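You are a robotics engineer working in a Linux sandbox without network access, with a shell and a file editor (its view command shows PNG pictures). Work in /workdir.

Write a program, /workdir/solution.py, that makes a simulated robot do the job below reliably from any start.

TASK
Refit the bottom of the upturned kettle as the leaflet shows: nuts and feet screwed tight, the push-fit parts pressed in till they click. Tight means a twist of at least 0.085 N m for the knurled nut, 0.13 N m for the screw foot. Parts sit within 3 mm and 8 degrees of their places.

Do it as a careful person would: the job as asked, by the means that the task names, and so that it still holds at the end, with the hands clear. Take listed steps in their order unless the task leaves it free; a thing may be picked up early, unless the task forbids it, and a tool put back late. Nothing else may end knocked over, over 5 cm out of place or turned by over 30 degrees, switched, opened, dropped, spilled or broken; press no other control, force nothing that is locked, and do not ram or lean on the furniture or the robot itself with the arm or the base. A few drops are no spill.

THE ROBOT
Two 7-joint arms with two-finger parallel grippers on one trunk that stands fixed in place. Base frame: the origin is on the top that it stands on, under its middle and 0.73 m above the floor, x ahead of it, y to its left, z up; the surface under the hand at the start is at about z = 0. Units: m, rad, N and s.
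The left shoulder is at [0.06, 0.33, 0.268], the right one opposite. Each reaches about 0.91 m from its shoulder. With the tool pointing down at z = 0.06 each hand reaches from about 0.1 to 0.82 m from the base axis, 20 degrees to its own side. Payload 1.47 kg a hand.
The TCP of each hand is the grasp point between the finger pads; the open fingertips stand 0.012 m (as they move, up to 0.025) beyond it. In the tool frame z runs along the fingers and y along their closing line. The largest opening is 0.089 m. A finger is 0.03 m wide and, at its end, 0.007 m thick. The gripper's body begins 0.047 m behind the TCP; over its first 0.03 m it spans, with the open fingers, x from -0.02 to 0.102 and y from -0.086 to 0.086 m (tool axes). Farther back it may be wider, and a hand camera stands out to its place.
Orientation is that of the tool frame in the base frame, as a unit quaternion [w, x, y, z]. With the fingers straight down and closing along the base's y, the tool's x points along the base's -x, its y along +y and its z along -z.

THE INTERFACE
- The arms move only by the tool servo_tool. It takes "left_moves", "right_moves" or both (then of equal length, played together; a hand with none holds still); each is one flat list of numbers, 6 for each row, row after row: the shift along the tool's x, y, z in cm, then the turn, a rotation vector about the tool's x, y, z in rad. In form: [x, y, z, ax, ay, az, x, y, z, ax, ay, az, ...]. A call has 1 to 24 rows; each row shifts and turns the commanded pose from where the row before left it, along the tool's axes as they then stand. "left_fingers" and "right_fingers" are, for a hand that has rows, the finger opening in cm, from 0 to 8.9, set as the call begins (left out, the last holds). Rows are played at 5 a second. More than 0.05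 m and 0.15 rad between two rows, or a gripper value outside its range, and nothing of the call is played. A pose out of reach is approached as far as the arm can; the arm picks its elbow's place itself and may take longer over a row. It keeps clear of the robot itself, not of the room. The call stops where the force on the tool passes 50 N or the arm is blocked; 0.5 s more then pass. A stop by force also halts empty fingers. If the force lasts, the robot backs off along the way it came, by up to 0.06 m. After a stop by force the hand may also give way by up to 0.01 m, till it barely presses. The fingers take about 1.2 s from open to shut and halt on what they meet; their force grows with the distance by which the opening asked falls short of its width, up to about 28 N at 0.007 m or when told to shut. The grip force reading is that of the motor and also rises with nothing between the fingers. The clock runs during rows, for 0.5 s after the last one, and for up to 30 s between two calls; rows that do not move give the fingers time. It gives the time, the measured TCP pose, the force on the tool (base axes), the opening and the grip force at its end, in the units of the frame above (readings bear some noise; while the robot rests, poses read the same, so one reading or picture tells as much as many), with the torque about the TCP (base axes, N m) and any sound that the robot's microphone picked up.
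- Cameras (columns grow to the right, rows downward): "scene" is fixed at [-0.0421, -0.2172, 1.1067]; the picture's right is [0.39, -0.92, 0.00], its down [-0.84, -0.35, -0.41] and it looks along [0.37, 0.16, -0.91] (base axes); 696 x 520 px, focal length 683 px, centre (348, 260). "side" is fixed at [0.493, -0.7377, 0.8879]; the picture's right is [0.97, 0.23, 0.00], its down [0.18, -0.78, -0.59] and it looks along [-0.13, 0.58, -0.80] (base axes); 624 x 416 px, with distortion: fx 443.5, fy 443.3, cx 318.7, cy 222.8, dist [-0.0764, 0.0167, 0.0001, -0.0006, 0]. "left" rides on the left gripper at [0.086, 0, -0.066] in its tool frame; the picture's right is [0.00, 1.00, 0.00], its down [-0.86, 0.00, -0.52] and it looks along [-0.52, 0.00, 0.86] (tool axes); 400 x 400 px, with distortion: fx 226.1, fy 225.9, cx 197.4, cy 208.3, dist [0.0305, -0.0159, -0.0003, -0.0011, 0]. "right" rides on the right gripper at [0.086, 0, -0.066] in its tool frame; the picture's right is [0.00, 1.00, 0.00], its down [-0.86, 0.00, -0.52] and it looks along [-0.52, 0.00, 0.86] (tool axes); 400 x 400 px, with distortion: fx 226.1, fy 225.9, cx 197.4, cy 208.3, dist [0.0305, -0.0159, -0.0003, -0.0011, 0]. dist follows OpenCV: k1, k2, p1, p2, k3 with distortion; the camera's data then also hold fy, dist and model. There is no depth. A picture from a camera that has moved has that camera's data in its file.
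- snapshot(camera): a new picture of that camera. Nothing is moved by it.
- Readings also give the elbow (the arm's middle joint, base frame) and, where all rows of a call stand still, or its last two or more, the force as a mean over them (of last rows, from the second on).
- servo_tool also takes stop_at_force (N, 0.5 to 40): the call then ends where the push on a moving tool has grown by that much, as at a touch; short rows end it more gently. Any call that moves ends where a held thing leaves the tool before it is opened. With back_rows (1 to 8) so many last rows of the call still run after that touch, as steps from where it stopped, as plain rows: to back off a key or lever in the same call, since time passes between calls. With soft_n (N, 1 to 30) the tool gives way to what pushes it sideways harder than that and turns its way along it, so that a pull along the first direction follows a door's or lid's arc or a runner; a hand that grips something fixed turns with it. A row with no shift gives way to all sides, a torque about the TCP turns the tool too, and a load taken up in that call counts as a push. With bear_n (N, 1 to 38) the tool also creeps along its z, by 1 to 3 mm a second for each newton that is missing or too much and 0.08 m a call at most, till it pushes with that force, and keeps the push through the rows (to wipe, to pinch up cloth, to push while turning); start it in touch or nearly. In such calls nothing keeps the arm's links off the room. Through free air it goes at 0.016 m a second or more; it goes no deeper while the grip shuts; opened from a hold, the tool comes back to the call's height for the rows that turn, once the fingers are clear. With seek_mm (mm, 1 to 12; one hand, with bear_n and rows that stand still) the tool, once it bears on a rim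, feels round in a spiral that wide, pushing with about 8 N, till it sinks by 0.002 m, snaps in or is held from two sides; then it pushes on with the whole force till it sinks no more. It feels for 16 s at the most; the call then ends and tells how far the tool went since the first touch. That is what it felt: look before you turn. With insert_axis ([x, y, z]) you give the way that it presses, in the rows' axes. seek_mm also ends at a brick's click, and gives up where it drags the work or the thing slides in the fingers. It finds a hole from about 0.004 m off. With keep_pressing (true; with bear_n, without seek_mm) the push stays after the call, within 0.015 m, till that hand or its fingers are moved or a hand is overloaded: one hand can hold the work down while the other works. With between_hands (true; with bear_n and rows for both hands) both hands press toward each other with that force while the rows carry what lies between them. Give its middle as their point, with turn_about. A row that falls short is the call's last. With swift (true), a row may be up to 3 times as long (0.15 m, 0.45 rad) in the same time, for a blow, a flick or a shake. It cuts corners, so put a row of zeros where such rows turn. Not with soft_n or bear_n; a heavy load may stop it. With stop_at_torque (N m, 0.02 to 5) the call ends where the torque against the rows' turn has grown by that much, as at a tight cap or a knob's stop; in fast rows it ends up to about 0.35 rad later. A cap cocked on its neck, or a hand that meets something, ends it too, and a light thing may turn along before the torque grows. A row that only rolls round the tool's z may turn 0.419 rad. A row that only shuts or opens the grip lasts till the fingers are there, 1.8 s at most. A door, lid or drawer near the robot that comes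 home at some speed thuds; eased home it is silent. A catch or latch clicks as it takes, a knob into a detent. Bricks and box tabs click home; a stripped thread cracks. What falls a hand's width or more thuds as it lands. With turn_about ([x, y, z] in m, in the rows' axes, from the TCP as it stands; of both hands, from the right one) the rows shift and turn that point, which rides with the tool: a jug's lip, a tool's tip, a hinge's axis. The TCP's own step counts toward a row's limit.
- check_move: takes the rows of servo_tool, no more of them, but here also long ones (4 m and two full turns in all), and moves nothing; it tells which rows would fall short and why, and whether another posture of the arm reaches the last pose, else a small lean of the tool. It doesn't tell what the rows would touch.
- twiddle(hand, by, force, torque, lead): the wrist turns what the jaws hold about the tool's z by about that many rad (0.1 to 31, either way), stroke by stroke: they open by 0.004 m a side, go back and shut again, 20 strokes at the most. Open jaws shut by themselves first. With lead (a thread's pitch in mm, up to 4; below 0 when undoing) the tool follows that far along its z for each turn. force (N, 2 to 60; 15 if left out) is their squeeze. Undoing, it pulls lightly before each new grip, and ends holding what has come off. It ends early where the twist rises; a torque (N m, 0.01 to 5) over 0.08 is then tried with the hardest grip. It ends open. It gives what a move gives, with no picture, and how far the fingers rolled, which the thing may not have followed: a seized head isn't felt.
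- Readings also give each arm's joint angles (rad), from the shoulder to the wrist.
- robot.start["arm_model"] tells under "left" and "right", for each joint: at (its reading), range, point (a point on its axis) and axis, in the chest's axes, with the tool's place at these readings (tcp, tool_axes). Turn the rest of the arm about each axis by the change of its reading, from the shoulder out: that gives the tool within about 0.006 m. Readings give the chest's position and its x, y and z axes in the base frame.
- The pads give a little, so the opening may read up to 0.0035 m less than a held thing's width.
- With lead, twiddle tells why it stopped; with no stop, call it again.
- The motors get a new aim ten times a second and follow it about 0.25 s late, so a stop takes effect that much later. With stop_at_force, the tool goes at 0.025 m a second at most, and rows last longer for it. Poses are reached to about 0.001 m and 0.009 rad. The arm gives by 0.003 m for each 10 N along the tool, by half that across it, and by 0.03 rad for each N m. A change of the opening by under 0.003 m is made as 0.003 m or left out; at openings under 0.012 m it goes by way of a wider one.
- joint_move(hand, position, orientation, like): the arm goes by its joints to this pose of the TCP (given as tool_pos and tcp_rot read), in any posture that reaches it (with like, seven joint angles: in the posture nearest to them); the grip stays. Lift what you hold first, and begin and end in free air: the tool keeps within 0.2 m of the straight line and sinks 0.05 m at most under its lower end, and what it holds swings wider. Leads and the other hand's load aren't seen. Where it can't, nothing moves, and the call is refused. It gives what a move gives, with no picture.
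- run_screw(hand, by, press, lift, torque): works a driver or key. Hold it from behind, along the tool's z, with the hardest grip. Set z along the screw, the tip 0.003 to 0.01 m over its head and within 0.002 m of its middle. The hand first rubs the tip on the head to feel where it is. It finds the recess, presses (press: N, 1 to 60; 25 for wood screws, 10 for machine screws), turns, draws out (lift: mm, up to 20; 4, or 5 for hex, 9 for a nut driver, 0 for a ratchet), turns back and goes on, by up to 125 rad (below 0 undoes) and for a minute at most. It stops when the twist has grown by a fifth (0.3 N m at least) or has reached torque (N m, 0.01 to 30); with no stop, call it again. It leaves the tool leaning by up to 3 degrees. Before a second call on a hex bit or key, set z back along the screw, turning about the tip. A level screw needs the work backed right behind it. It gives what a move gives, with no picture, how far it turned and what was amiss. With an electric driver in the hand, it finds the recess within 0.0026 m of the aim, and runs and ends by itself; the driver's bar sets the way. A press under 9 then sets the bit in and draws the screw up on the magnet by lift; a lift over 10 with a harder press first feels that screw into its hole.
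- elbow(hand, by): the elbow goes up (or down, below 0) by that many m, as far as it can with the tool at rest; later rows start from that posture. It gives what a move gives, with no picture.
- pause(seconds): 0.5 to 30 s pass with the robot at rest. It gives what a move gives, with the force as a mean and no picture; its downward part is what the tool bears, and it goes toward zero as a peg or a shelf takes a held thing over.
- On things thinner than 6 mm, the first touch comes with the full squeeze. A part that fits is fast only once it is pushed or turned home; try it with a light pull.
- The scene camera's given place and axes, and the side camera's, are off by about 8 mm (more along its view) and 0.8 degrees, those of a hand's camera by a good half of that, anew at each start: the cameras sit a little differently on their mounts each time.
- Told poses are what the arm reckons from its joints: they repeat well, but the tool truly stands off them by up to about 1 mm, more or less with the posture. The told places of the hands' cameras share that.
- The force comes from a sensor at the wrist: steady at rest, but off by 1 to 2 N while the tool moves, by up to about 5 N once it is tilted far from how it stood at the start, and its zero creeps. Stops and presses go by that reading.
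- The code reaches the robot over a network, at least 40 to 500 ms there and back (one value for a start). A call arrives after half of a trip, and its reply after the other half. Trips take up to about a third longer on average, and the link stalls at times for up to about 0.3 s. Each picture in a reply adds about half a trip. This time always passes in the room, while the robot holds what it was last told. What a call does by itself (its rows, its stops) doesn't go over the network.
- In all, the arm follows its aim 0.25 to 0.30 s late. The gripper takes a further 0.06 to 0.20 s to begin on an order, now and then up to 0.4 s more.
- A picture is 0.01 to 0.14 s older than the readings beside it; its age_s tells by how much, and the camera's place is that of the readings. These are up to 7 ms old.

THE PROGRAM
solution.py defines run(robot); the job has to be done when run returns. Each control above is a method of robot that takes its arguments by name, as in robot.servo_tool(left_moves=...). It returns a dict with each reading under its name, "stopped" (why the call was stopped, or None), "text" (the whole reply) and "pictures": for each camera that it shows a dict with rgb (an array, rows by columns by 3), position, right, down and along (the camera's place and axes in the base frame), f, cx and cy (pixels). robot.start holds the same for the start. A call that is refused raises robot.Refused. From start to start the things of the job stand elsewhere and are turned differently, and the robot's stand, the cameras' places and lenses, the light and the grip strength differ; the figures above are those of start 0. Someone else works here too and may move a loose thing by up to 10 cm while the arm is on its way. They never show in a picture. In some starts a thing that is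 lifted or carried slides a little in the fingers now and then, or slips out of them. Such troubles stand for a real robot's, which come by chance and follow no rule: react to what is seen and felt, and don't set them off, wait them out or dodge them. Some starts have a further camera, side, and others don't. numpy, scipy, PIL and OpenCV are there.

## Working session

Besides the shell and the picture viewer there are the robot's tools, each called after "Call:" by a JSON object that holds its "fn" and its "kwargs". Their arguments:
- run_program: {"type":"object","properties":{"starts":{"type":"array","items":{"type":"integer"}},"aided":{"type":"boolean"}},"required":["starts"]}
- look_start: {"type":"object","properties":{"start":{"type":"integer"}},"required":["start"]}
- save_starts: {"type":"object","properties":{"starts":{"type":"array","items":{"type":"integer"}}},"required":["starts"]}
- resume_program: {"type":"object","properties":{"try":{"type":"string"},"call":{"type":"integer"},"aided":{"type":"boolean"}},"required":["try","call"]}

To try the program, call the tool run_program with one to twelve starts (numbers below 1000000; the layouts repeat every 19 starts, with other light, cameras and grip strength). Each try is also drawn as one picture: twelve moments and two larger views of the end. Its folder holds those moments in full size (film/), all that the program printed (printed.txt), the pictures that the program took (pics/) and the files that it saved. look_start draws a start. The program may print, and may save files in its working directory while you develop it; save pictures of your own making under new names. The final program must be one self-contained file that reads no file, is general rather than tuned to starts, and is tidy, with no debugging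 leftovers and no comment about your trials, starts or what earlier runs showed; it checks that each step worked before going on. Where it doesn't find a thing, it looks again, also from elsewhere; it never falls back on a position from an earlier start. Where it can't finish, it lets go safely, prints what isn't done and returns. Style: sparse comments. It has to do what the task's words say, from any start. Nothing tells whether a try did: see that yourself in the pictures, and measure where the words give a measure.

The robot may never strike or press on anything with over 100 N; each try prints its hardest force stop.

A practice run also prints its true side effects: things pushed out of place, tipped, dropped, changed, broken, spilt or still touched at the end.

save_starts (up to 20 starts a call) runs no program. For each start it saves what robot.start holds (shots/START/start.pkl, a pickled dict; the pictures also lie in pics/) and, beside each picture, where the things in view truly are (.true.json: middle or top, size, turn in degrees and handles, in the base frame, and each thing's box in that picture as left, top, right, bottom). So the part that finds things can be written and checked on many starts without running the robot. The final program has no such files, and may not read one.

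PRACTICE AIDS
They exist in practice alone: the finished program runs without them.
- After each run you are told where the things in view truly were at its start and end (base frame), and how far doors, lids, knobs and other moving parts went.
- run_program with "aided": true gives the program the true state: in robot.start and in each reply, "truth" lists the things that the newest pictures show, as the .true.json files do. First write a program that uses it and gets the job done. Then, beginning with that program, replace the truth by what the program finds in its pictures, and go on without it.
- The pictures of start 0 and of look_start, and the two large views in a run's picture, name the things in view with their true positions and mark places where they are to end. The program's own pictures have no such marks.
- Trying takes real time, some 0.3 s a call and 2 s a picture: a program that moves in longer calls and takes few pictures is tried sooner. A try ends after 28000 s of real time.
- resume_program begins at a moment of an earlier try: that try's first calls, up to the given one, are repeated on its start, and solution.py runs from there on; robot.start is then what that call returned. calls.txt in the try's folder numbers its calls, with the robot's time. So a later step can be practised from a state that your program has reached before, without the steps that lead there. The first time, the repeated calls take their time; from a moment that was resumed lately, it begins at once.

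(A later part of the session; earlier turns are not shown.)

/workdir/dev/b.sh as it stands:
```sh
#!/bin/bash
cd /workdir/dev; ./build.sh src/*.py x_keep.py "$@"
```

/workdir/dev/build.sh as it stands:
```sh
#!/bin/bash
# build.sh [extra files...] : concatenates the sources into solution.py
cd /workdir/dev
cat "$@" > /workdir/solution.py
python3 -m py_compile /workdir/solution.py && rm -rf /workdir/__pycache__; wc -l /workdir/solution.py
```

```bash
cd /workdir && cat dev/src/j_job.py
```

```text
# ---------------------------------------------------------------- handling

class Handler(Planner):
    def gripping(self, arm):
        width, force = (0.013, 2.5) if arm.held.kind is SEAL else (arm.held.width - 0.004, 8)
        return arm.opening > width and self.reply[arm.name + "_gripper_force"] > force

    def check_hold(self, arm):
        if not self.gripping(arm):
            name, self.last_place = arm.held.kind.name, arm.pose[:3, 3]
            arm.hold(None)
            raise Trouble("the %s slipped out" % name)

    def take(self, step):
        """Ends with the step's part held upright from above."""
        thing, watcher, shifts, looks, hovers = None, None, 0, 0, 0
        for _ in range(24):
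            self.stay = 1.5 * max(hovers, 1)
            if thing is None:
                thing, watcher = self.find(step.kind, self.last_place), None
            self.last_place, thing.shifts = thing.middle, shifts
            unsure = thing.doubtful or not (thing.upright or thing.evidence or thing.expected)
            plan = None if unsure else self.plan_grasp(thing, step)
            looks = looks + 1 if plan is None and not unsure else looks
            if looks > 2:
                self.dismiss(thing)
                raise Trouble("no way to take the %s" % thing.kind.name)
            if plan is None:
                watcher = self.look_round(thing)
                thing = self.examine(watcher, thing)
                continue
            arm, grasp, self.plan = plan.arm, plan.tag, plan
            note("plan", step.kind.name, arm.name, "cost", round(plan.cost, 2), round(grasp.cost, 2), "lean", round(np.arccos(min(1, -plan.goal[2, 2])) / DEG), "final" if grasp.lay is None else grasp.lay[2, :3].round(1), (thing.middle / MM).round(1), thing.pose[2, :3].round(2))  # DEV
            if step.kind is COVER and grasp.lay is None and not self.measured_from(grasp.onward):
                self.measure_kettle(grasp.onward)
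                watcher = None
            if abs(arm.opening - plan.opening) > 0.002:
                self.fingers(arm, plan.opening)
            if watcher is not arm or not self.stands_at(arm, plan.hover):
                self.go(arm, plan.hover, plan.posture)
                thing, watcher, hovers = self.examine(arm, thing), arm, hovers + 1
                continue
            self.stay, hovers = 1.5, 0
            self.pick(plan, thing)
            if grasp.lay is None:
                return arm, grasp
            shifts += size(grasp.lay[2, :3] - thing.pose[2, :3]) < 0.1 and not thing.propped
            thing, watcher = self.put(arm, step, grasp.lay), None
        raise Trouble("the %s does not come right" % step.kind.name)

    def measured_from(self, plan):
        return self.gauge is not None and self.gauge[0] is plan.arm and size(turn_of(inv(self.gauge[1]) @ plan.goal)) < 0.6

    def measure_kettle(self, plan):
        """The cover hides the kettle, so the camera measures it beforehand from where the hand will come."""
        self.go(plan.arm, plan.hover, plan.posture)
        self.track_kettle(self.look(plan.arm))
        self.gauge = plan.arm, plan.goal

    def pick(self, plan, thing):
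        arm, grasp = plan.arm, plan.tag
        self.slide(arm, moved(plan.goal, plan.way * 0.025))
        if self.slide(arm, plan.goal, step=0.005, stop_at_force=5)["stopped"] and apart(arm.pose, plan.goal) > 0.002:
            self.loose.remove(thing)
            raise Trouble("the fingers met something on the way to the %s" % thing.kind.name)
        self.settle(arm, plan.goal)
        self.fingers(arm, 0.02 if thing.kind is SEAL else 0)
        held = Thing(thing.kind, inv(arm.pose) @ thing.pose, 1)
        held.pose[1, 3], held.width = inv(grasp.pose)[1, 3], grasp.width
        note("pick", "width", round(arm.opening / MM, 1), "of", round(grasp.width / MM, 1), "off", ((inv(plan.goal) @ arm.pose)[:3, 3] / MM).round(2))  # DEV
        self.loose.remove(thing)
        arm.hold(held)
        if not self.gripping(arm) or arm.opening > grasp.width + 0.004:
            arm.hold(None)
            self.fingers(arm, plan.opening)
            self.slide(arm, plan.hover)
            self.scan(self.look(arm))
            raise Trouble("the fingers did not close on the %s" % thing.kind.name)
        if thing.kind in (BLUE_LINK, RED_LINK) and grasp.lay is None and (arm.opening > 0.013) != (grasp.width > 0.013):
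            held.pose, held.width = held.pose @ at(yaw=np.pi / 2), 0.026 - grasp.width
        self.look(arm)  # DEV
        self.slide(arm, plan.hover)
        self.check_hold(arm)

    def put(self, arm, step, lay):
        """Sets the held part down on a bare place, turned as given."""
        for _ in range(4):
            plan = self.plan = self.plan_put(arm, step, lay)
            self.go(arm, plan.hover, plan.posture)
            self.check_hold(arm)
            self.scan(self.look(arm))
            placed = plan.tag
            if self.fine_gap(plan.goal[None], plan.opening)[0] > 0 and clearance([thing.solid for thing in self.loose], placed.filling()[None], 0.0)[0] > 0.005:
                break
        note("put", (placed.middle / MM).round(1), "drop", round((plan.goal @ arm.held.pose - placed.pose)[2, 3] / MM, 1), "lean", round(np.arccos(min(1, -plan.goal[2, 2])) / DEG), round(plan.cost, 2))  # DEV
        self.slide(arm, moved(plan.goal, UP * 0.012))
        self.settle(arm, moved(plan.goal, UP * 0.008))
        self.slide(arm, moved(plan.goal, -UP * 0.004), step=0.002, stop_at_force=2.5)
        self.fingers(arm, plan.opening)
        arm.hold(None)
        self.slide(arm, plan.hover)
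        placed.expected = True
        self.loose.append(placed)
        return placed


# ---------------------------------------------------------------- fitting

class Fitter(Handler):
    def __init__(self, robot):
        super().__init__(robot)
        self.last_place = self.gauge = self.plan = None
        self.zero = np.zeros(3)

    def height(self, arm, goal):
        return arm.pose[2, 3] - goal[2, 3]

    def inward(self, arm):
        way = (arm.base - arm.pose[:3, 3]) * (1, 1, 0)
        return way / size(way)

    def press(self, arm, most, done=lambda: False, stride=9):
        """Pushes straight down in steps, making up for the arm's sideways give."""
        start, leaned = arm.pose[:3, 3].copy(), (arm.force - self.zero)[2]
        for _ in range(16):
            force = arm.force - self.zero
            if done() or force[2] > most - 2:
                break
            more = min(stride, most - force[2])
            aside = self.inward(arm) * (force[2] + more - leaned) * 0.06 * MM + (force * 0.12 * MM + 0.3 * (start - arm.pose[:3, 3])) * (1, 1, 0)
            leaned = force[2] + more
            self.nudge(arm, aside - UP * more * 0.4 * MM)

    def ease(self, arm):
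        for _ in range(6):
            force = arm.force - self.zero
            if force[2] < 3:
                break
            self.nudge(arm, (UP * force[2] * 0.4 - self.inward(arm) * force[2] * 0.07 + force * (0.12, 0.12, 0)) * MM)

    def come_over(self, arm, pose):
        self.slide(arm, pose, rest=1)
        self.settle(arm, pose)
        self.call("pause", seconds=0.5)
        self.zero = arm.force

    def touch_down(self, arm, goal, force=4):
        self.slide(arm, moved(goal, -UP * 0.003), step=0.003, stop_at_force=force)

    def in_hand(self, arm, view):
        """How the held part has slid along the pads, as far as the camera can tell."""
        held = arm.held
        body, pose = centred(held.kind), arm.pose @ held.pose @ at(*held.kind.middle)
        x, y, z = arm.pose[:3, :3].T
        free = np.array([np.r_[x, 0, 0, 0], np.r_[0, 0, 0, y], np.r_[y, 0, 0, 0], np.r_[0, 0, 0, z]])
        best = search([view], body, pose, grid(free, (0.008, 0.0005), (0.2, 0.05), (0.0005, 0.0005)), every=1 + 3 * (held.kind is COVER))
        best, agree, _ = refine([view], body, best, free[:3 + bool(held.kind.period)], reaches=(2, 1.5, 1.5, 1.2))
        note("in hand", ((best - pose)[:3, 3] @ arm.pose[:3, :3] / MM).round(2), (turn_of(best @ inv(pose)) @ arm.pose[:3, :3] / DEG).round(1), round(agree, 2))  # DEV
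        return inv(arm.pose) @ best @ at(*-held.kind.middle), agree

    def seat_plan(self, arm, step, held):
        plans = self.seat_plans([arm], step, Grasp(inv(held.pose), held.width))
        if not plans:
            raise Trouble("no way to the seat of the %s" % step.kind.name)
        return min(plans, key=lambda plan: plan.cost)

    def insert(self, arm, step):
        held = arm.held
        plan = self.seat_plan(arm, step, held)
        seat, self.plan = inv(self.kettle) @ plan.goal @ held.pose, plan
        self.go(arm, plan.hover, plan.posture)
        self.check_hold(arm)
        if step.kind is not COVER:
            self.track_kettle(self.look(arm))
            self.slide(arm, moved(self.kettle @ seat @ inv(held.pose), UP * (step.meets + 0.012)))
        view = self.look(arm)
        if step.kind is not COVER:
            self.track_kettle(view, 0.002)
        else:
            grip, agree = self.in_hand(arm, view)
            held.pose = grip if agree > 0.4 else held.pose
        goal = self.kettle @ seat @ inv(held.pose)
        self.clicks = 0
        self.come_over(arm, moved(goal, UP * (step.meets + 0.004)))
        self.check_hold(arm)
        note("over", ((arm.pose - goal)[:3, 3] / MM).round(2))  # DEV
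        self.enter(arm, step, goal)
        getattr(self, step.finish)(arm, step, goal)
        self.slide(arm, moved(arm.pose, UP * (plan.hover[2, 3] - arm.pose[2, 3])))

    def enter(self, arm, step, goal):
        """Lowers the part till it stops, and feels for its guide where it stops too high."""
        limit = (step.meets + step.sinks) / 2 if step.finish != "work_on" else step.meets - 0.002
        self.touch_down(arm, goal, 1.5 if step.kind is SEAL else 4)
        note("down", ((arm.pose - goal)[:3, 3] / MM).round(2), "limit", round(limit / MM, 1))  # DEV
        if step.kind is SEAL:
            return
        for reach, most in (0, 10), (2, 16), (3, 19), (4, 19):
            if reach:
                self.ease(arm)
                self.play(arm, np.zeros((3, 6)), bear_n=6, seek_mm=reach)
                note("SEEK", ((arm.pose - goal)[:3, 3] / MM).round(2), str(self.reply["stopped"])[28:70])  # DEV
                self.check_hold(arm)
            if step.kind in SNUG and self.height(arm, goal) < step.meets + 0.001:
                self.twist_down(arm, goal, limit, range(7, most + 1, 3))
            if self.height(arm, goal) < limit or self.clicks:
                return
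        if self.draws_off(arm, step):
            raise Trouble("the %s does not go onto its seat" % step.kind.name)

    def wiggle(self, arm, down, turn=0.1):
        self.play(arm, [(0, 0, 25 * down, 0, 0, way * turn) for way in (1, -1, -1, 1)])

    def twist_down(self, arm, goal, height, forces, turn=0.1):
        """Works a snug round part down to a height."""
        for most in forces:
            if self.height(arm, goal) < height or self.clicks:
                return
            self.press(arm, most)
            note("work", most, ((arm.pose - goal)[:3, 3] / MM).round(2), (arm.force - self.zero).round(1))  # DEV
            if self.height(arm, goal) > height and not self.clicks:
                self.wiggle(arm, 0.0007, turn)

    def let_go(self, arm):
        self.ease(arm)
        self.fingers(arm, arm.held.width + 0.006)
        arm.hold(None)

    def draws_off(self, arm, step):
        """Draws the held part off its guide. The kettle is light, so a part that sticks is set back instead."""
        self.ease(arm)
        low = arm.pose
        for rise in np.arange(0.004, step.meets + 0.01, 0.005):
            self.slide(arm, moved(low, UP * rise), step=0.002, rest=3)
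            note("draw", round(rise / MM), (arm.force - self.zero).round(1))  # DEV
            if (arm.force - self.zero)[2] < -2:
                self.slide(arm, low, step=0.002)
                return False
        return True

    def take_back(self, arm, step, fault):
        if self.draws_off(arm, step):
            raise Trouble("the %s %s" % (step.kind.name, fault))
        self.let_go(arm)
        raise Lost("the %s %s, and sticks" % (step.kind.name, fault))

    def regrip(self, arm, step, held, height):
        """Takes hold again of a part that stands so high over its seat; returns the tool's pose at the seat."""
        self.slide(arm, moved(arm.pose, UP * 0.03))
        self.fingers(arm, held.width + 0.007)
        plan = self.seat_plan(arm, step, held)
        self.go(arm, plan.hover, plan.posture)
        grip = moved(plan.goal, UP * max(height, 0))
        if self.slide(arm, grip, step=0.005, stop_at_force=5)["stopped"] and apart(arm.pose, grip) > 0.002:
            raise Lost("the %s stands askew" % step.kind.name)
        self.come_over(arm, grip)
        self.fingers(arm, 0)
        arm.hold(held)
        self.check_hold(arm)
        return plan.goal

    def lay(self, arm, step, goal):
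        self.press(arm, 7)
        note("laid", ((arm.pose - goal)[:3, 3] / MM).round(2), self.clicks)  # DEV
        if self.height(arm, goal) > 0.002:
            self.take_back(arm, step, "stays too high")
        self.let_go(arm)

    def work_on(self, arm, step, goal):
        """The pipe may catch on the heater beside it, and is then tried further inward.
        Under a harder push the pads may slide, so its top is felt afterwards."""
        held, inward = arm.held, (self.kettle - goal)[:3, 3] * (1, 1, 0)
        for _ in range(3):
            for shift, most in (0, 9), (0.7, 12), (1.2, 15), (1.6, 18):
                if shift:
                    self.ease(arm)
                    self.wiggle(arm, -0.002)
                    self.settle(arm, moved(goal, UP * self.height(arm, goal) + inward / size(inward) * shift * MM))
                self.twist_down(arm, goal, 0.0015, range(6, most + 1, 3))
                if self.height(arm, goal) < 0.0015:
                    self.press(arm, 22)
                    break
            note("laid", ((arm.pose - goal)[:3, 3] / MM).round(2), self.clicks)  # DEV
            self.let_go(arm)
            left = 0 if most < 15 else self.push_top(arm, self.reach_top(arm, step, 0), step.meets, 6)
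            if abs(left) < 0.0018:
                return
            goal = self.regrip(arm, step, held, left)
        self.take_back(arm, step, "stays too high")

    def click(self, arm, step, goal):
        held = arm.held
        self.press(arm, 33, lambda: self.clicks or self.height(arm, goal) < -0.003)
        note("clicked", self.clicks, ((arm.pose - goal)[:3, 3] / MM).round(2), (arm.force - self.zero).round(1))  # DEV
        self.let_go(arm)
        for most in 40, 44:
            if not self.clicks:
                left = self.push_top(arm, self.reach_top(arm, step, 0), step.meets, most, lambda: self.clicks)
        if not self.clicks:
            self.twist_down(arm, self.regrip(arm, step, held, left), -0.002, range(8, 30, 4), 0.1 * (step.kind in SNUG))
            if not self.clicks:
                self.take_back(arm, step, "does not click")
            self.let_go(arm)

    def reach_top(self, arm, step, opening):
        """Brings the fingertips over a part; returns the pose in which they would rest on it once it is seated."""
        top = step.kind.body[0, 6] if step.kind is SWITCH_ARM else step.kind.extent[2]
        spot = self.kettle @ step.seat @ at(*step.kind.pinches[0][0][0, :2], top + fingertip(opening))
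        self.slide(arm, moved(arm.pose, UP * (spot[2, 3] + 0.034 - arm.pose[2, 3])))
        plan = min(self.plans([arm], [spot @ at(yaw=yaw) @ DOWN for yaw in ROUND], opening), key=lambda plan: plan.cost, default=None)
        if plan is None:
            raise Lost("no room to press on the %s" % step.kind.name)
        local = inv(self.kettle) @ plan.goal
        self.tried.append(plan)
        self.fingers(arm, opening)
        self.go(arm, plan.hover, plan.posture)
        self.track_kettle(self.look(arm))
        return self.kettle @ local

    def push_top(self, arm, goal, height, most, done=lambda: False):
        """Presses with the fingertips on a part that stands about so high over its seat; returns how high it ends."""
        self.come_over(arm, moved(goal, UP * (height + 0.005)))
        self.touch_down(arm, goal, 3)
        note("top", ((arm.pose - goal)[:3, 3] / MM).round(2))  # DEV
        self.press(arm, most, done)
        left = self.height(arm, goal)
        note("top pressed", round(left / MM, 2), (arm.force - self.zero).round(1), round(arm.opening / MM, 1))  # DEV
        self.ease(arm)
        return left

    def slip_over(self, arm, step, goal):
        """The seal is oval in the grip and rounds out on the coupler's top."""
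        for opening in 0.024, 0.028, 0.032, 0.038:
            self.fingers(arm, opening)
        arm.hold(None)
        self.push_seal(arm, step)

    def push_seal(self, arm, step):
        """Presses the seal level and flush with the coupler's top, then down from both sides."""
        left, flush = step.meets, step.meets - SEAL.extent[2]
        for count, opening in enumerate((0.0245, 0.026, 0.0245, 0.027, 0.0255)):
            goal = self.reach_top(arm, step, opening)
            if left > flush - 0.004:
                self.fingers(arm, 0.014)
                self.push_top(arm, goal, step.meets, 0)
                self.twist_down(arm, goal, flush + 0.001, (4, 5, 6, 7, 8, 10, 13, 16, 20, 24), 0.35)
                self.ease(arm)
                left = self.height(arm, goal)
                self.slide(arm, moved(goal, UP * (left + 0.005)))
                self.fingers(arm, 0.05); self.look(arm)  # DEV
                self.fingers(arm, opening)
            left = self.push_top(arm, goal, left, 26, lambda: arm.opening < opening - 0.002)
            self.fingers(arm, 0.037)
            if left < -0.006:
                raise Trouble("the seal is not on the coupler")
            if left < (0.0015 if count else 0.0007):
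                return
        raise Lost("the seal does not go down")

    def free_arc(self, arm, axis, opening):
        """The widest range of turns of the tool about its present one that touches nothing."""
        turns = np.arange(-66, 67) * 5 * DEG
        poses = np.array([axis @ at(yaw=turn) for turn in turns])
        joint = arm.q[6] - arm.side * turns
        free = (self.fine_gap(poses, opening) > 1.2 * MM) & (joint > arm.low[6] + 0.2) & (joint < arm.high[6] - 0.2)
        Q = np.c_[np.tile(arm.q[:6], (len(turns), 1)), joint]
        free &= self.gaps(arm, Q, opening)[0] > 0.004
        free[66] = True
        arcs = ndimage.label(free)[0]
        return turns[arcs == arcs[66]][[0, -1]]

    def screw(self, arm, step, goal):
        """Turns stroke by stroke, and at the end in small steps till the twist is there."""
        self.press(arm, 6)
        self.ease(arm)
        opening = arm.held.width + 0.006
        axis = moved(goal, (arm.pose - goal)[:3, 3] * (0.5, 0.5, 0))
        first, last = self.free_arc(arm, axis, opening)
        note("arc", round(first / DEG), round(last / DEG), "height", round(self.height(arm, goal) / MM, 2))  # DEV
        height, angle, turned, idle, slowly = step.sinks, 0.0, 0.0, [arm.torque[2]], False

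        def turn_to(end, most, fingers=None, lead=0.0, **options):
            count = int(np.ceil(abs(end - angle) / most))
            row = (0, 0, 100 * lead * (end - angle) / count / 2 / np.pi, 0, 0, (end - angle) / count)
            self.play(arm, [np.zeros(6)] * (fingers is not None) + [row] * count, fingers, **options)
            middle = (angle + end) / 2
            return middle + wrap(turn_of(inv(axis) @ arm.pose)[2] - middle)

        while turned < 2 * np.pi * (step.sinks / step.pitch + 4):
            shut = None
            if angle > last - 0.15:
                angle = turn_to(first, 0.4, opening)
                self.settle(arm, moved(axis, UP * height) @ at(yaw=first))
                idle.append(arm.torque[2])
                if slowly:
                    self.fingers(arm, 0)
                else:
                    shut = 0
            before = angle
            if slowly:
                angle = turn_to(angle + 0.1, 0.4, shut)
            else:
                angle = turn_to(last, 0.4, shut, step.pitch, stop_at_torque=0.1)
            turned += angle - before
            height = max(height - step.pitch * (angle - before) / 2 / np.pi, 0)
            twist = arm.torque[2] - np.median(idle[-8:])
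            note("stroke", slowly, round(turned / 2 / np.pi, 2), "twist", round(twist, 3), "w", round(arm.opening / MM, 1), (arm.force - self.zero).round(1), bool(self.reply["stopped"]))  # DEV
            self.check_hold(arm)
            if twist > step.twist:
                if height < 1.5 * step.pitch:
                    break
                last = angle - 0.3
                if last < first + 0.4:
                    self.let_go(arm)
                    raise Lost("the %s jams before it is down" % step.kind.name)
            slowly = twist > 0.035 or (not slowly and bool(self.reply["stopped"]))
        else:
            self.take_back(arm, step, "does not get tight")
        self.play(arm, (0, 0, 0, 0, 0, -0.02))
        self.let_go(arm)

    def recover(self):
        """Lifts the hands clear and sets down what they hold."""
        for arm in self.arms:
            if not arm.held and arm.opening < 0.004:
                self.fingers(arm, 0.012)
            for _ in range(8):
                if self.hand_gap(arm, arm.pose[None], arm.opening)[0] > 0.011:
                    break
                self.slide(arm, moved(arm.pose, UP * 0.02 if arm.pose[2, 2] < -0.95 else -0.02 * arm.pose[:3, 2]))
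            if arm.held:
                self.check_hold(arm)
                lay = arm.pose @ arm.held.pose
                self.put(arm, next(step for step in STEPS if step not in self.fitted), max((T for T, _ in arm.held.kind.rests), key=lambda T: T[2, :3] @ lay[2, :3]) * np.r_[1, 1, 1, 0] + np.diag([0, 0, 0, 1]))

    def fit(self, step):
        self.last_place, self.sought, self.tried, self.refuted = None, None, [], []
        for _ in range(6):
            try:
                self.plan = None
                self.recover()
                note("STEP", step.kind.name)  # DEV
                arm, _ = self.take(step)
                self.insert(arm, step)
                self.fitted.append(step)
                self.track_kettle(self.look(arm))
                return
            except Lost:
                raise
            except Trouble as trouble:
                note("TROUBLE", trouble)  # DEV
                if step in self.fitted:
                    return
                reason = trouble
                self.tried += [self.plan] * (self.plan is not None)
        raise reason

    def complete(self):
        wanted = [step.kind for step in STEPS] + [HOLDER]
        return all(sum(thing.trust > 0.22 for thing in self.known(kind)) >= wanted.count(kind) for kind in wanted)

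    def work(self):
        for view in self.get_bearings():
            self.scan(view)
        self.survey(self.complete)
        for step in STEPS:
            self.fit(step)


def run(robot):
    fitter = Fitter(robot)
    watch(fitter)  # DEV
    try:
        fitter.work()
    except (Trouble, robot.Refused) as trouble:
        print("Stopped:", trouble)
    try:
        fitter.recover()
        for arm in fitter.arms:
            fitter.park(arm)
    except (Trouble, robot.Refused) as trouble:
        print("While clearing the hands:", trouble)
    left = [step.kind.name for step in STEPS if step not in fitter.fitted]
    print("Not done: " + ", ".join(left) if left else "All parts are fitted.")
    report(fitter)  # DEV
```

```bash
cd /workdir && cat /tmp/p2.py; (python3 /tmp/p2.py 0 2 > /tmp/p2a.txt 2>&1 &) ; (python3 /tmp/p2.py 1 2 > /tmp/p2b.txt 2>&1 &) ; sleep 1
```

```text
import sys;sys.path.insert(0,'/workdir/dev')
from lab import *
def setq(arm,q): arm.q=q;arm.pose=arm.tool(q[None])[0]
def mk(run):
    sc=scene_of(run)
    class R: pass
    r=R();r.start=sc['start'];b=Fitter(r);b.kettle,b.leaflet,b.walls,b.room=sc['kettle'],sc['leaflet'],sc['walls'],sc['room'];b.plan_parking()
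    L=load(f'/tmp/loose_{run}.pkl');b.loose=[Thing(KN[n],T,t) for n,T,t in L[:-1]];b.bare=L[-1]
    for a in b.arms: setq(a,a.parking)
    return b
def sim(run):
    b=mk(run);print('==',run,show(b.kettle))
    for step in STEPS:
        t0=time.time();out=[]
        try:
            thing=b.known(step.kind)[0];shifts=0
            others=[o.solid for o in b.loose if o is not thing and o.kind is not COVER]
            for _ in range(6):
                thing.shifts=shifts
                plan=b.plan_grasp(thing,step);arm,g=plan.arm,plan.tag
                out.append(f"{arm.name[0]} z{thing.pose[2,2]:.0f} c{plan.cost:.1f}/{g.cost:.1f} l{np.degrees(np.arccos(min(1,-plan.goal[2,2]))):.0f}")
                setq(b.other(arm),b.other(arm).parking);setq(arm,plan.posture)
                held=Thing(thing.kind,inv(g.pose),1);held.width=g.width;b.loose.remove(thing);arm.hold(held);arm.opening=g.width
                if g.lay is None: break
                shifts+=size(g.lay[2,:3]-thing.pose[2,:3])<.1
                p=b.plan_put(arm,step,g.lay);thing=p.tag
                out.append(f"put c{p.cost:.1f} d{(p.goal@held.pose-thing.pose)[2,3]*1000:.1f}");setq(arm,p.posture)
                arm.hold(None);b.loose.append(thing)
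            else: raise Trouble('loop')
            p=min(b.seat_plans([arm],step,Grasp(inv(held.pose),held.width)),key=lambda p:p.cost,default=None)
            if p is None: raise Trouble('no seat')
            way=b.route(arm,p.posture)
            if not len(way): pickle.dump((arm.name,arm.q,p.posture,arm.load,arm.opening,[(t.kind.name,t.pose) for t in b.loose]),open(f'/tmp/route_{run}.pkl','wb'))
            out.append(f'seat c{p.cost:.1f} legs {len(way)}');setq(arm,p.posture)
            if step.finish=='screw':
                q,ok=arm.solve(p.goal[None],p.posture[None]);setq(arm,q[0]);out.append('arc %s'%(b.free_arc(arm,p.goal,held.width+.006)/DEG).round());setq(arm,p.posture)
            arm.hold(None)
        except (Trouble,IndexError) as e:
            out.append('FAIL '+str(e))
            for a in b.arms:a.hold(None)
        b.fitted.append(step)
        if len(out)>6 or time.time()-t0>12 or 'FAIL' in str(out) or 'legs 0' in str(out) or (step.kind is NUT and 0): print(f'{step.kind.name:16s} {time.time()-t0:4.1f}s',' | '.join(out),flush=True)
if __name__=='__main__':
    for run in RUNS[int(sys.argv[1])::int(sys.argv[2])]: sim(run)
```

```bash
cd /workdir && cat dev/src/h_scene.py
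```

```text
# ---------------------------------------------------------------- knowing the workplace

EYE_AXIS = np.array([-0.5176, 0.0, 0.8556])
ALIKE = {VENT: SPACER, FOOT: SPACER, PADDLE: RED_LINK}
LOW_THINGS = (at(), shape(slab(4000, 4000, -100, 34)))


def eye_pose(target, distance, yaw, tilt):
    """The tool pose from which the hand's camera looks at a target; at a tilt of 31 degrees it looks straight down."""
    T = at(*target, yaw) @ spin(y=tilt) @ DOWN
    return moved(T, -T[:3, :3] @ (EYE_AXIS * distance + CAMERA))


def family(thing):
    return ALIKE.get(thing.kind, thing.kind)


def confusable(one, other):
    """Whether two sightings are of the same thing."""
    small, large = sorted([one, other], key=lambda thing: max(thing.kind.extent))
    if family(one) is family(other):
        return size((one.middle - other.middle)[:2]) < 0.008 + 0.3 * max(large.kind.extent)
    return family(small).paint in large.kind.paints and clearance([large.solid], small.middle[None, None], 0.0)[0] < 0.004


class Scene(Body):
    """What is known of the room, the kettle and the parts, and the looking that keeps it up to date."""

    def __init__(self, robot):
        super().__init__(robot)
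        self.kettle = None
        self.leaflet = None
        self.sought = None
        self.refuted = []
        self.walls = []
        self.loose = []
        self.fitted = []
        x, y = np.mgrid[0:0.8:0.02, -0.56:0.57:0.02]
        self.cells = np.c_[x.ravel(), y.ravel(), 0 * x.ravel()]
        self.seen = np.zeros(len(self.cells), bool)
        self.bare = np.zeros(len(self.cells), bool)

    def solids(self):
        return [(self.kettle, KETTLE_HULL), LOW_THINGS] + [thing.solid for thing in self.known(COVER)]

    def known(self, kind):
        return sorted([thing for thing in self.loose if thing.kind is kind], key=lambda thing: -thing.trust)

    def assembly(self):
        """The kettle's top with the parts fitted so far, as one shape."""
        kinds = [step.kind for step in self.fitted]
        covered = COVER in kinds
        shown = self.fitted[kinds.index(SWITCH_ARM):] if covered else self.fitted
        bodies = [step.kind.body + np.r_[step.seat[:2, 3], 0, 0, 0, step.seat[2, 3], step.seat[2, 3], 0] for step in shown[::-1]]
        return np.vstack(bodies + [KETTLE[[0, -3, -2, -1]] if covered else KETTLE])

    def arm_solids(self):
        out = []
        for arm in self.arms:
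            centres = arm.link_centres(arm.chain(arm.q[None]))[0] / MM
            out.append((at(), shape(*[disc(2 * r, max(z - r, 0), z + r, x, y) for (x, y, z), r in zip(centres, LINKS[:, 4])], disc(140, 0, 14, *arm.base[:2] / MM))))
        return out

    def view(self, arm, picture):
        view = View(picture, arm.lens, hand_solids(arm))
        view.arm, view.tool = arm, arm.pose
        view.robot = self.arm_solids() + [(self.other(arm).pose, shape(slab(150, 180, -160, 25, 35)))]
        view.held = [(arm.pose @ arm.held.pose, arm.held.kind.body)] if arm.held else []
        arm.last_view = view
        return view

    def look(self, arm):
        self.call("pause", seconds=0.5)
        reply = self.robot.snapshot(camera=arm.name)
        keep(self, arm, reply)  # DEV
        return self.view(arm, reply["pictures"][arm.name])

    def go(self, arm, goal, posture=None):
        self.park(self.other(arm))
        self.travel(arm, goal, posture)

    def map_room(self, views, margin):
        masks = [~view.shadow(view.screens + view.robot + [(self.kettle, KETTLE_BULK)], int(4 + margin / MM)) for view in views]
        self.leaflet = spot_leaflet(views[:4], masks[:4])
        face = self.leaflet @ LEAFLET_LEAN
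        self.walls = spot_walls(views, [mask & ~view.shadow([(face, LEAFLET)], 6) for view, mask in zip(views, masks)], self.leaflet)
        extra = margin / MM
        self.room = CAMERA_STAND + [
            (face, shape(slab(60, 436 + 2 * extra, 0, 308 + extra, 27 - extra))), (self.leaflet, shape(slab(140, 436, 0, 130, 140))),
            *[(wall, shape(slab(1000, 4000, 0, 2000, 485 - extra))) for wall in self.walls]]
        self.plan_parking()

    def get_bearings(self):
        """Finds the kettle and the room from where the hands stand, then learns where the cameras sit."""
        views = [self.view(arm, self.robot.start["pictures"][arm.name]) for arm in self.arms]
        for arm in self.arms:
            q = np.r_[arm.q[:6], wrap(arm.q[6] + 80 * DEG)]
            q[6] = np.clip(q[6], arm.low[6] + 0.1, arm.high[6] - 0.1)
            self.swing(arm, q, arm.pose @ inv(arm.tool(arm.q[None])[0]) @ arm.tool(q[None])[0])
            views.append(self.look(arm))
        fits = []
        for view in views[1], views[0], views[3], views[2]:
            fits.append(spot_kettle(view))
            if fits[-1][1] > 0.6:
                break
        pose, agree = max(fits, key=lambda fit: fit[1])
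        if agree < 0.3:
            raise Trouble("the kettle is not to be seen")
        self.kettle = at(*pose[:2, 3], KETTLE_TOP, heading(pose))
        self.map_room(views, 0.018)
        for arm in self.arms:
            views += self.calibrate(arm)
        for view in views:
            view.pose = view.told @ view.arm.lens
        self.map_room(views, 0.0)
        return views

    def calibrate(self, arm):
        views, fits, yaws = [], [], []
        for distance, tilt in [(0.19, 0), (0.19, 31), (0.19, 0), (0.24, 15), (0.2, 20), (0.2, 0), (0.21, 31), (0.22, 10)]:
            goals = [eye_pose(self.kettle[:3, 3], distance, yaw, tilt * DEG) for yaw in ROUND[::2]]
            Q, costs = self.postures(arm, goals)
            for yaw in yaws:
                costs += 2 * np.maximum(np.cos(ROUND[::2] - yaw) + 0.3, 0) ** 2
            costs[self.gaps(arm, Q)[1] < 0.018] = np.inf
            best = costs.argmin()
            if not np.isfinite(costs[best]):
                continue
            self.go(arm, goals[best], Q[best])
            view = self.look(arm)
            fit, agree = match_kettle(view, self.kettle, 0.028)
            note("CAL", arm.name, round(ROUND[::2][best] / DEG), (fit[:3, 3] / MM).round(1), round(heading(fit) / DEG, 1), round(agree, 2))  # DEV
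            if agree > 0.45:
                views.append(view)
                fits.append(fit)
                yaws.append(ROUND[::2][best])
            if len(views) >= 4:
                kettle, agree, lens = fit_lens(views, fits)
                note("LENS", arm.name, (lens[:3, 3] / MM).round(2), (turn_of(lens) / DEG).round(2), (kettle[:3, 3] / MM).round(2), round(heading(kettle) / DEG, 2), round(agree, 2))  # DEV
                if agree > 0.5:
                    self.kettle, arm.lens = kettle, lens
                    return views
        raise Trouble("the %s camera does not show the kettle well" % arm.name)

    def table_mask(self, view):
        """The pixels in which nothing hides the table."""
        standing = [(self.kettle, KETTLE_HULL), (self.leaflet @ LEAFLET_LEAN, LEAFLET), (self.leaflet, shape(slab(160, 430, 0, 2, 78)))]
        hidden = view.shadow(view.screens + view.robot + view.held, 5) | view.shadow(CAMERA_STAND + standing, 3)
        rows, columns = np.indices(hidden.shape)
        points = view.on_level(np.dstack([columns, rows]), 0).reshape(hidden.shape + (3,))
        for wall in self.walls:
            hidden |= carry(inv(wall), points)[..., 0] > -0.004
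        return ~hidden & (size(points - view.pose[:3, 3]) < 0.62)

    def well_seen(self, view, points):
        way = view.pose[:3, 3] - points
        return view.holds(view.project(points), 14) & (size(way) < 0.43) & (way[:, 2] > 0.66 * size(way))

    def in_reach(self, points):
        reach = np.minimum(*[size((points - arm.base)[:, :2]) for arm in self.arms])
        free = clearance(self.room + [(self.kettle, KETTLE_BULK)], (points * (1, 1, 0) + 0.005 * UP)[:, None], 0.0)
        return (reach > 0.085) & (reach < 0.72) & (points[:, 0] > -0.005) & (free > 0.004)

    def scan(self, view):
        """Brings the list of loose things up to date with a picture; returns the things that it shows."""
        clear = self.table_mask(view)
        if clear.mean() < 0.04:
            return []
        found = self.scan_cover(view, clear)
        clear &= ~view.shadow([thing.solid for thing in self.known(COVER)], 4)
        if clear.mean() < 0.02:
            return found
        evidence = Evidence(view, clear)
        bare = np.float32(evidence.filled < -0.5)
        pixels, shown = view.project(self.cells), self.well_seen(view, self.cells)
        shown &= sample(cv2.erode(np.float32(clear), np.ones((7, 7))), pixels) > 0.5
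        self.seen |= shown
        self.bare[shown] = sample(cv2.blur(bare, (11, 11)), pixels[shown]) > 0.85

        def gone(thing):
            """Whether bare table shows in its place, or this picture should show it better than the one that did."""
            spots, distance = view.project(thing.filling()), size(thing.middle - view.pose[:3, 3])
            if thing.kind is COVER or distance > 0.45:
                return False
            open_share, bare_share = (np.mean(sample(mask, spots) * view.holds(spots, 8)) for mask in (np.float32(clear), bare))
            return bare_share > 0.7 or open_share > 0.99 and thing.trust < 0.45 * min(1, 0.2 / distance)

        covers = [thing.solid for thing in self.known(COVER)]
        earlier = [thing for thing in self.loose if not gone(thing) and (thing.kind is COVER or clearance(covers, thing.middle[None, None], 0.0)[0] > 0)]
        for thing in evidence.things(self.sought):
            distance = size(thing.middle - view.pose[:3, 3])
            thing.trust *= min(1, 0.2 / distance)
            thing.evidence = [evidence] if distance < CLOSE else []
            thing.doubtful = thing.trust < 0.16
            if thing.doubtful and (thing.kind is not self.sought or any(size(thing.middle - place) < 0.015 for place in self.refuted)):
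                continue
            if not self.in_reach(thing.middle[None])[0]:
                continue
            same = [old for old in earlier if confusable(old, thing)]
            plain = thing.trust > 0.4 or thing.trust > 0.22 and all(old.kind is thing.kind for old in same)
            if thing.evidence and plain or all(thing.weight > old.weight for old in same):
                earlier = [old for old in earlier if old not in same]
                found.append(thing)
        self.loose = earlier + [thing for thing in found if thing not in earlier]
        note("scan", [(t.kind.name, (t.middle / MM).round().tolist(), round(float(t.trust), 2)) for t in found])  # DEV
        return found

    def scan_cover(self, view, clear):
        if any(step.kind is COVER for step in self.fitted) or any(arm.held and arm.held.kind is COVER for arm in self.arms):
            return []

        def share_shown(pose):
            rim = view.project(carry(pose, np.c_[0.07 * np.cos(ROUND), 0.07 * np.sin(ROUND), 0.035 + 0 * ROUND]))
            return np.mean(sample(np.float32(clear), rim) * view.holds(rim))

        pose, agree = spot_cover(view, clear)
        cover = Thing(COVER, pose, agree * share_shown(pose) * (agree > 0.5))
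        for old in self.known(COVER):
            if cover.trust > 0.35 or cover.trust > old.trust or (share_shown(old.pose) > 0.55 and apart(old.pose, pose) > 0.02):
                self.loose.remove(old)
        if cover.trust < 0.15 or self.known(COVER):
            return []
        self.loose.append(cover)
        return [cover]

    def survey(self, enough, distance=0.3, near=None):
        """Looks at the table, or at the part of it near a given place, the largest unseen piece first."""
        wanted = self.in_reach(self.cells)
        worth = wanted * (1.0 if near is None else np.interp(size((self.cells - near)[:, :2]), (0.04, 0.13, 0.17), (6, 1, 0)))
        if not worth.any():
            return
        plans = []
        for arm in self.arms:
            targets = self.cells[self.random.choice(len(worth), 110, p=worth / worth.sum())]
            goals = [eye_pose(target, distance, self.random.uniform(0, 2 * np.pi), self.random.choice([10, 31]) * DEG) for target in targets]
            Q, costs = self.postures(arm, goals)
            costs[self.gaps(arm, Q)[1] < 0.025] = np.inf
            for goal, q, cost in zip(goals, Q, costs):
                if cost < 3:
                    view = copy.copy(arm.last_view)
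                    view.pose = goal @ inv(view.tool) @ view.pose
                    view.screens = [(goal, view.screens[0][1])]
                    shown = wanted & self.well_seen(view, self.cells)
                    shown[shown] = view.sees(self.cells[shown] + 0.003 * UP, self.room[:3] + [(self.kettle, KETTLE_HULL)])
                    plans.append((arm, goal, q, cost, shown))
        last = None
        while plans and not enough():
            gains = [worth[shown & ~self.seen].sum() * (1 if arm is last else 0.6) / (1 + 0.3 * cost) for arm, _, _, cost, shown in plans]
            last, goal, q, _, shown = plans.pop(int(np.argmax(gains)))
            note("SURVEY", last.name, (shown & ~self.seen).sum(), "left", (wanted & ~self.seen).sum(), len(plans))  # DEV
            if worth[shown & ~self.seen].sum() < 4:
                break
            try:
                self.go(last, goal, q)
            except Trouble:
                continue
            self.scan(self.look(last))
            worth = worth * np.where(shown, 0.4, 1)

    def look_round(self, thing):
        """Goes to where a thing shows from another side."""
        eyes = [evidence.view.pose[:3, 3] for evidence in thing.evidence] + thing.eyes
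        options = []
        for arm in [thing.evidence[-1].view.arm] if thing.evidence else self.arms:
            goals = np.array([eye_pose(thing.middle, distance, yaw, tilt * DEG) for yaw in ROUND[::2]
                              for distance, tilt in ((0.165, 0), (0.175, 20), (0.19, 45), (0.19, -12))])
            Q, costs = self.postures(arm, goals, 0.04)
            costs[self.hand_gap(arm, goals, 0.04) < 0.01] = np.inf
            for goal, q, cost in zip(goals, Q, costs):
                eye = carry(goal, CAMERA)
                if np.isfinite(cost) and not blocked(KETTLE_HULL, carry(inv(self.kettle), thing.middle[None]), carry(inv(self.kettle), eye))[0]:
                    options.append((cost + sum(40 * max(0.13 - size(eye - other), 0) for other in eyes), arm, goal, q))
        if not options:
            self.dismiss(thing)
            raise Trouble("no good view of the %s" % thing.kind.name)
        _, arm, goal, q = min(options, key=lambda option: option[0])
        thing.eyes.append(carry(goal, CAMERA))
        self.fingers(arm, 0.04)
        self.go(arm, goal, q)
        return arm

    def dismiss(self, thing):
        self.loose = [old for old in self.loose if old is not thing]
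        self.refuted.append(thing.middle)

    def check_alike(self, kind):
        """Looks closely at what may have been mistaken for something else from afar."""
        alike = [thing for thing in self.loose if ALIKE.get(kind, kind) is family(thing) and not thing.measured]
        needed = [step.kind for step in STEPS[len(self.fitted):]]
        for thing in sorted(alike, key=lambda thing: (needed.count(thing.kind) - len(self.known(thing.kind)), thing.trust)):
            if not self.known(kind) and thing in self.loose:
                self.examine(self.look_round(thing), thing)

    def find(self, kind, near=None):
        for distance, place in [(0.23, near)] * (near is not None) + [(0.3, None), (0.3, None), (0.2, None)]:
            if place is None:
                self.check_alike(kind)
            if not self.known(kind):
                self.sought, self.seen[:] = kind, False
                self.survey(lambda: self.known(kind), distance, place)
        if not self.known(kind):
            raise Lost("no %s is to be seen" % kind.name)
        return self.known(kind)[0]

    def examine(self, arm, thing):
        """Takes a close look at a thing; returns it as it is now, or None where it is no longer there."""
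        view = self.look(arm)
        found = [new for new in self.scan(view) if family(new) is family(thing)]
        new = min(found, key=lambda new: size(new.middle - thing.middle), default=None)
        if new is None or size(new.middle - thing.middle) > 0.012 + 0.3 * max(thing.kind.extent):
            if thing in self.loose and thing.misses < 2 and new is None:
                thing.misses += 1
                thing.doubtful = not thing.measured
                return thing
            self.dismiss(thing)
            return None
        self.loose = [old for old in self.loose if old is not thing or old is new]
        if new.kind is COVER:
            new.pose = sharpen([view], COVER, new.pose, 0.0015)
        elif new.evidence:
            others = [old.solid for old in self.loose if old is not new and old.kind is not COVER]
            new.propped = clearance(others, new.filling()[None], 0.0)[0] < 1.5 * MM
            if size(new.middle - thing.middle) < 0.014:
                new.evidence = [old for old in thing.evidence if old.view.arm is arm and apart(old.view.pose, view.pose) > 0.04][-2:] + new.evidence
                new.rivals += [thing] * thing.expected
            decide(new)
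        new.measured = True
        return new if new.kind is thing.kind else None

    def track_kettle(self, view, span=0.004):
        """Measures the kettle anew, since it is loose in its cradle."""
        body = self.assembly()
        pose = search([view], body, self.kettle, grid(FLAT, (span, 0.001), (span, 0.001), (8 * span, 0.016)), view.held, every=2)
        pose, agree, _ = refine([view], body, pose, others=view.held)
        note("kettle", (pose[:2, 3] / MM).round(2), round(heading(pose) / DEG, 2), round(agree, 2))  # DEV
        if agree > 0.33:
            self.kettle = pose
        elif span < 0.01:
            self.track_kettle(view, 0.012)
        else:
            raise Trouble("the kettle is not where it was")
```

```bash
sleep 420; cat /tmp/p2a.txt /tmp/p2b.txt; pgrep -f p2.py
```

```text
== 032_start3 [454.33 -70.01 154.7 ] yaw -90.61
screw foot       13.5s r z1 c2.6/1.5 l35 | put c0.8 d0.0 | r z1 c1.9/1.4 l0 | seat c1.5 legs 2 | arc [-145.  180.]
== 032_start5 [455.07 -20.28 154.7 ] yaw -90.70
knurled nut       6.4s l z0 c1.2/0.7 l0 | put c6.8 d-0.0 | l z0 c7.3/6.5 l54 | put c0.8 d9.7 | l z1 c2.1/1.5 l0 | seat c1.6 legs 2 | arc [-65.   5.]
== 032_start8 [342.99 -17.58 154.7 ] yaw -135.00
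screw foot       14.1s l z1 c2.1/1.2 l20 | put c1.6 d0.0 | l z1 c1.9/1.4 l0 | seat c1.5 legs 2 | arc [-165.  155.]
screw foot       13.1s l z1 c2.4/1.5 l35 | put c1.8 d0.0 | l z1 c2.1/1.4 l0 | seat c1.5 legs 2 | arc [-165.  155.]
== 032_start12 [455.5  -71.02 154.7 ] yaw -90.87
== 032_start15 [455.96 -70.16 154.7 ] yaw -89.88
== 032_start17 [ 404.82 -120.51  154.7 ] yaw -89.89
== 032_start4 [405.52 -20.71 154.7 ] yaw -90.11
knurled nut       1.1s l z1 c3.5/1.4 l0 | seat c1.5 legs 0 | arc [-5. 65.]
== 032_start7 [ 404.76 -119.88  154.7 ] yaw -90.27
steam pipe       12.7s r z1 c1.6/1.0 l20 | put c-0.1 d0.0 | r z1 c0.9/0.4 l0 | seat c0.6 legs 2
switch arm       13.5s l z0 c2.4/1.3 l20 | put c5.0 d0.0 | l z0 c5.4/3.4 l60 | put c1.2 d0.0 | r z1 c2.3/1.7 l0 | seat c1.7 legs 2
vent cap         15.8s l z1 c2.0/0.9 l20 | put c1.6 d0.0 | l z1 c2.3/1.7 l0 | seat c1.7 legs 2
== 032_start10 [454.62  29.99 154.7 ] yaw -90.67
== 032_start14 [404.98 -70.44 154.7 ] yaw -89.93
screw foot       15.9s l z1 c2.9/1.2 l20 | put c1.2 d0.0 | l z1 c2.2/1.5 l0 | seat c1.5 legs 2 | arc [-130.  190.]
== 032_start16 [455.09 -69.85 154.7 ] yaw -89.92
red link         12.2s l z0 c1.6/1.0 l20 | put c3.2 d-0.0 | l z0 c3.8/3.1 l54 | put c1.1 d0.0 | l z1 c2.5/1.9 l0 | seat c2.0 legs 2
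== 032_start18 [355.42 -70.67 154.7 ] yaw -90.46
vent cap         19.8s l z1 c2.7/0.9 l20 | put c1.8 d0.0 | l z1 c2.4/1.7 l0 | seat c1.7 legs 2
```

```bash
cd /workdir && dev/b.sh && python3 -c "import solution" && cat dev/x_keep.py && df -h /workdir | tail -1 && du -sh runs
```

```text
2269 /workdir/solution.py


import pickle, time, zlib
T0 = time.time(); DEVB = [None]; LOG = []
def note(*a):
    b = DEVB[0]
    line = '%7.1f %4d ' % (b.reply['time_s'], getattr(b, 'calls', 0)) if b else ''
    line += ' '.join(str(x) for x in a).replace('np.float64', '').replace('np.float32', '')
    LOG.append(line); open('log.txt', 'a').write(line + '\n')
def watch(b): DEVB[0] = b; pickle.dump(b.robot.start['arm_model'], open('model.pkl', 'wb'))
def called(b, control, a):
    b.calls = getattr(b, 'calls', 0) + 1
    r = b.reply; h = a.get('hand') or ('left' if 'left_moves' in a else 'right' if 'right_moves' in a else getattr(b, 'lasthand', 'left')); b.lasthand = h
    arm = b.arms[h == 'right']
    open('calls_dev.txt', 'a').write('%7.1f %4d %s %s p %s w %.1f g %.1f F %s M %s %s | %s | %s\n' % (r['time_s'], b.calls, control[:5], h[0], (arm.pose[:3, 3] * 1000).round(1), r[h + '_gripper_width'] * 1000, r[h + '_gripper_force'], arm.force, arm.torque,
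        {k: (len(v) // 6 if k.endswith('moves') else round(v, 2)) for k, v in a.items() if k not in ('hand', 'position', 'orientation', 'like')}, r['stopped'], r.get('heard')))
    if r.get('heard') and 'snap' not in str(r['heard']): note('HEARD', r['heard'])
    if r['stopped'] and 'stop_at_force' not in a and 'stop_at_torque' not in a: note('STOPPED', r['stopped'], arm.q.round(3).tolist(), np.round(a.get('like', 0), 3).tolist())
def keep(b, arm, reply, tag=''):
    b.n = getattr(b, 'n', 0) + 1; b.calls = getattr(b, 'calls', 0) + 1
    d = dict(reply['pictures'][arm.name]); d['state'] = {k: v for k, v in b.reply.items() if k not in ('pictures', 'text', 'truth')}
    d['truth'] = reply.get('truth'); d['hand'] = arm.name; d['lens'] = arm.lens
    d['scene'] = dict(kettle=b.kettle, leaflet=b.leaflet, walls=b.walls, room=b.room, lens={a.name: a.lens for a in b.arms}, fitted=len(b.fitted), parking=[a.parking for a in b.arms],
                      loose=[(t.kind.name, t.pose, t.trust) for t in b.loose], bare=b.bare, held=arm.held and (arm.held.kind.name, arm.held.pose, arm.held.width))
    pickle.dump(d, open('v%03d.pkl' % b.n, 'wb'))
    note('[v%03d %s real %.0f cpu %.0f]' % (b.n, arm.name, time.time() - T0, time.process_time()))
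def report(b):
    print('sim %.0f real %.0f cpu %.0f' % (b.reply['time_s'], time.time() - T0, time.process_time()), 'seeks', sum('SEEK' in l for l in LOG))
    for l in [l for l in LOG if 'TROUBLE' in l or 'HEARD' in l][:4]: print(l[:90])
/dev/vda        252G  4.3G   77G   6% /
2.6G	runs
```

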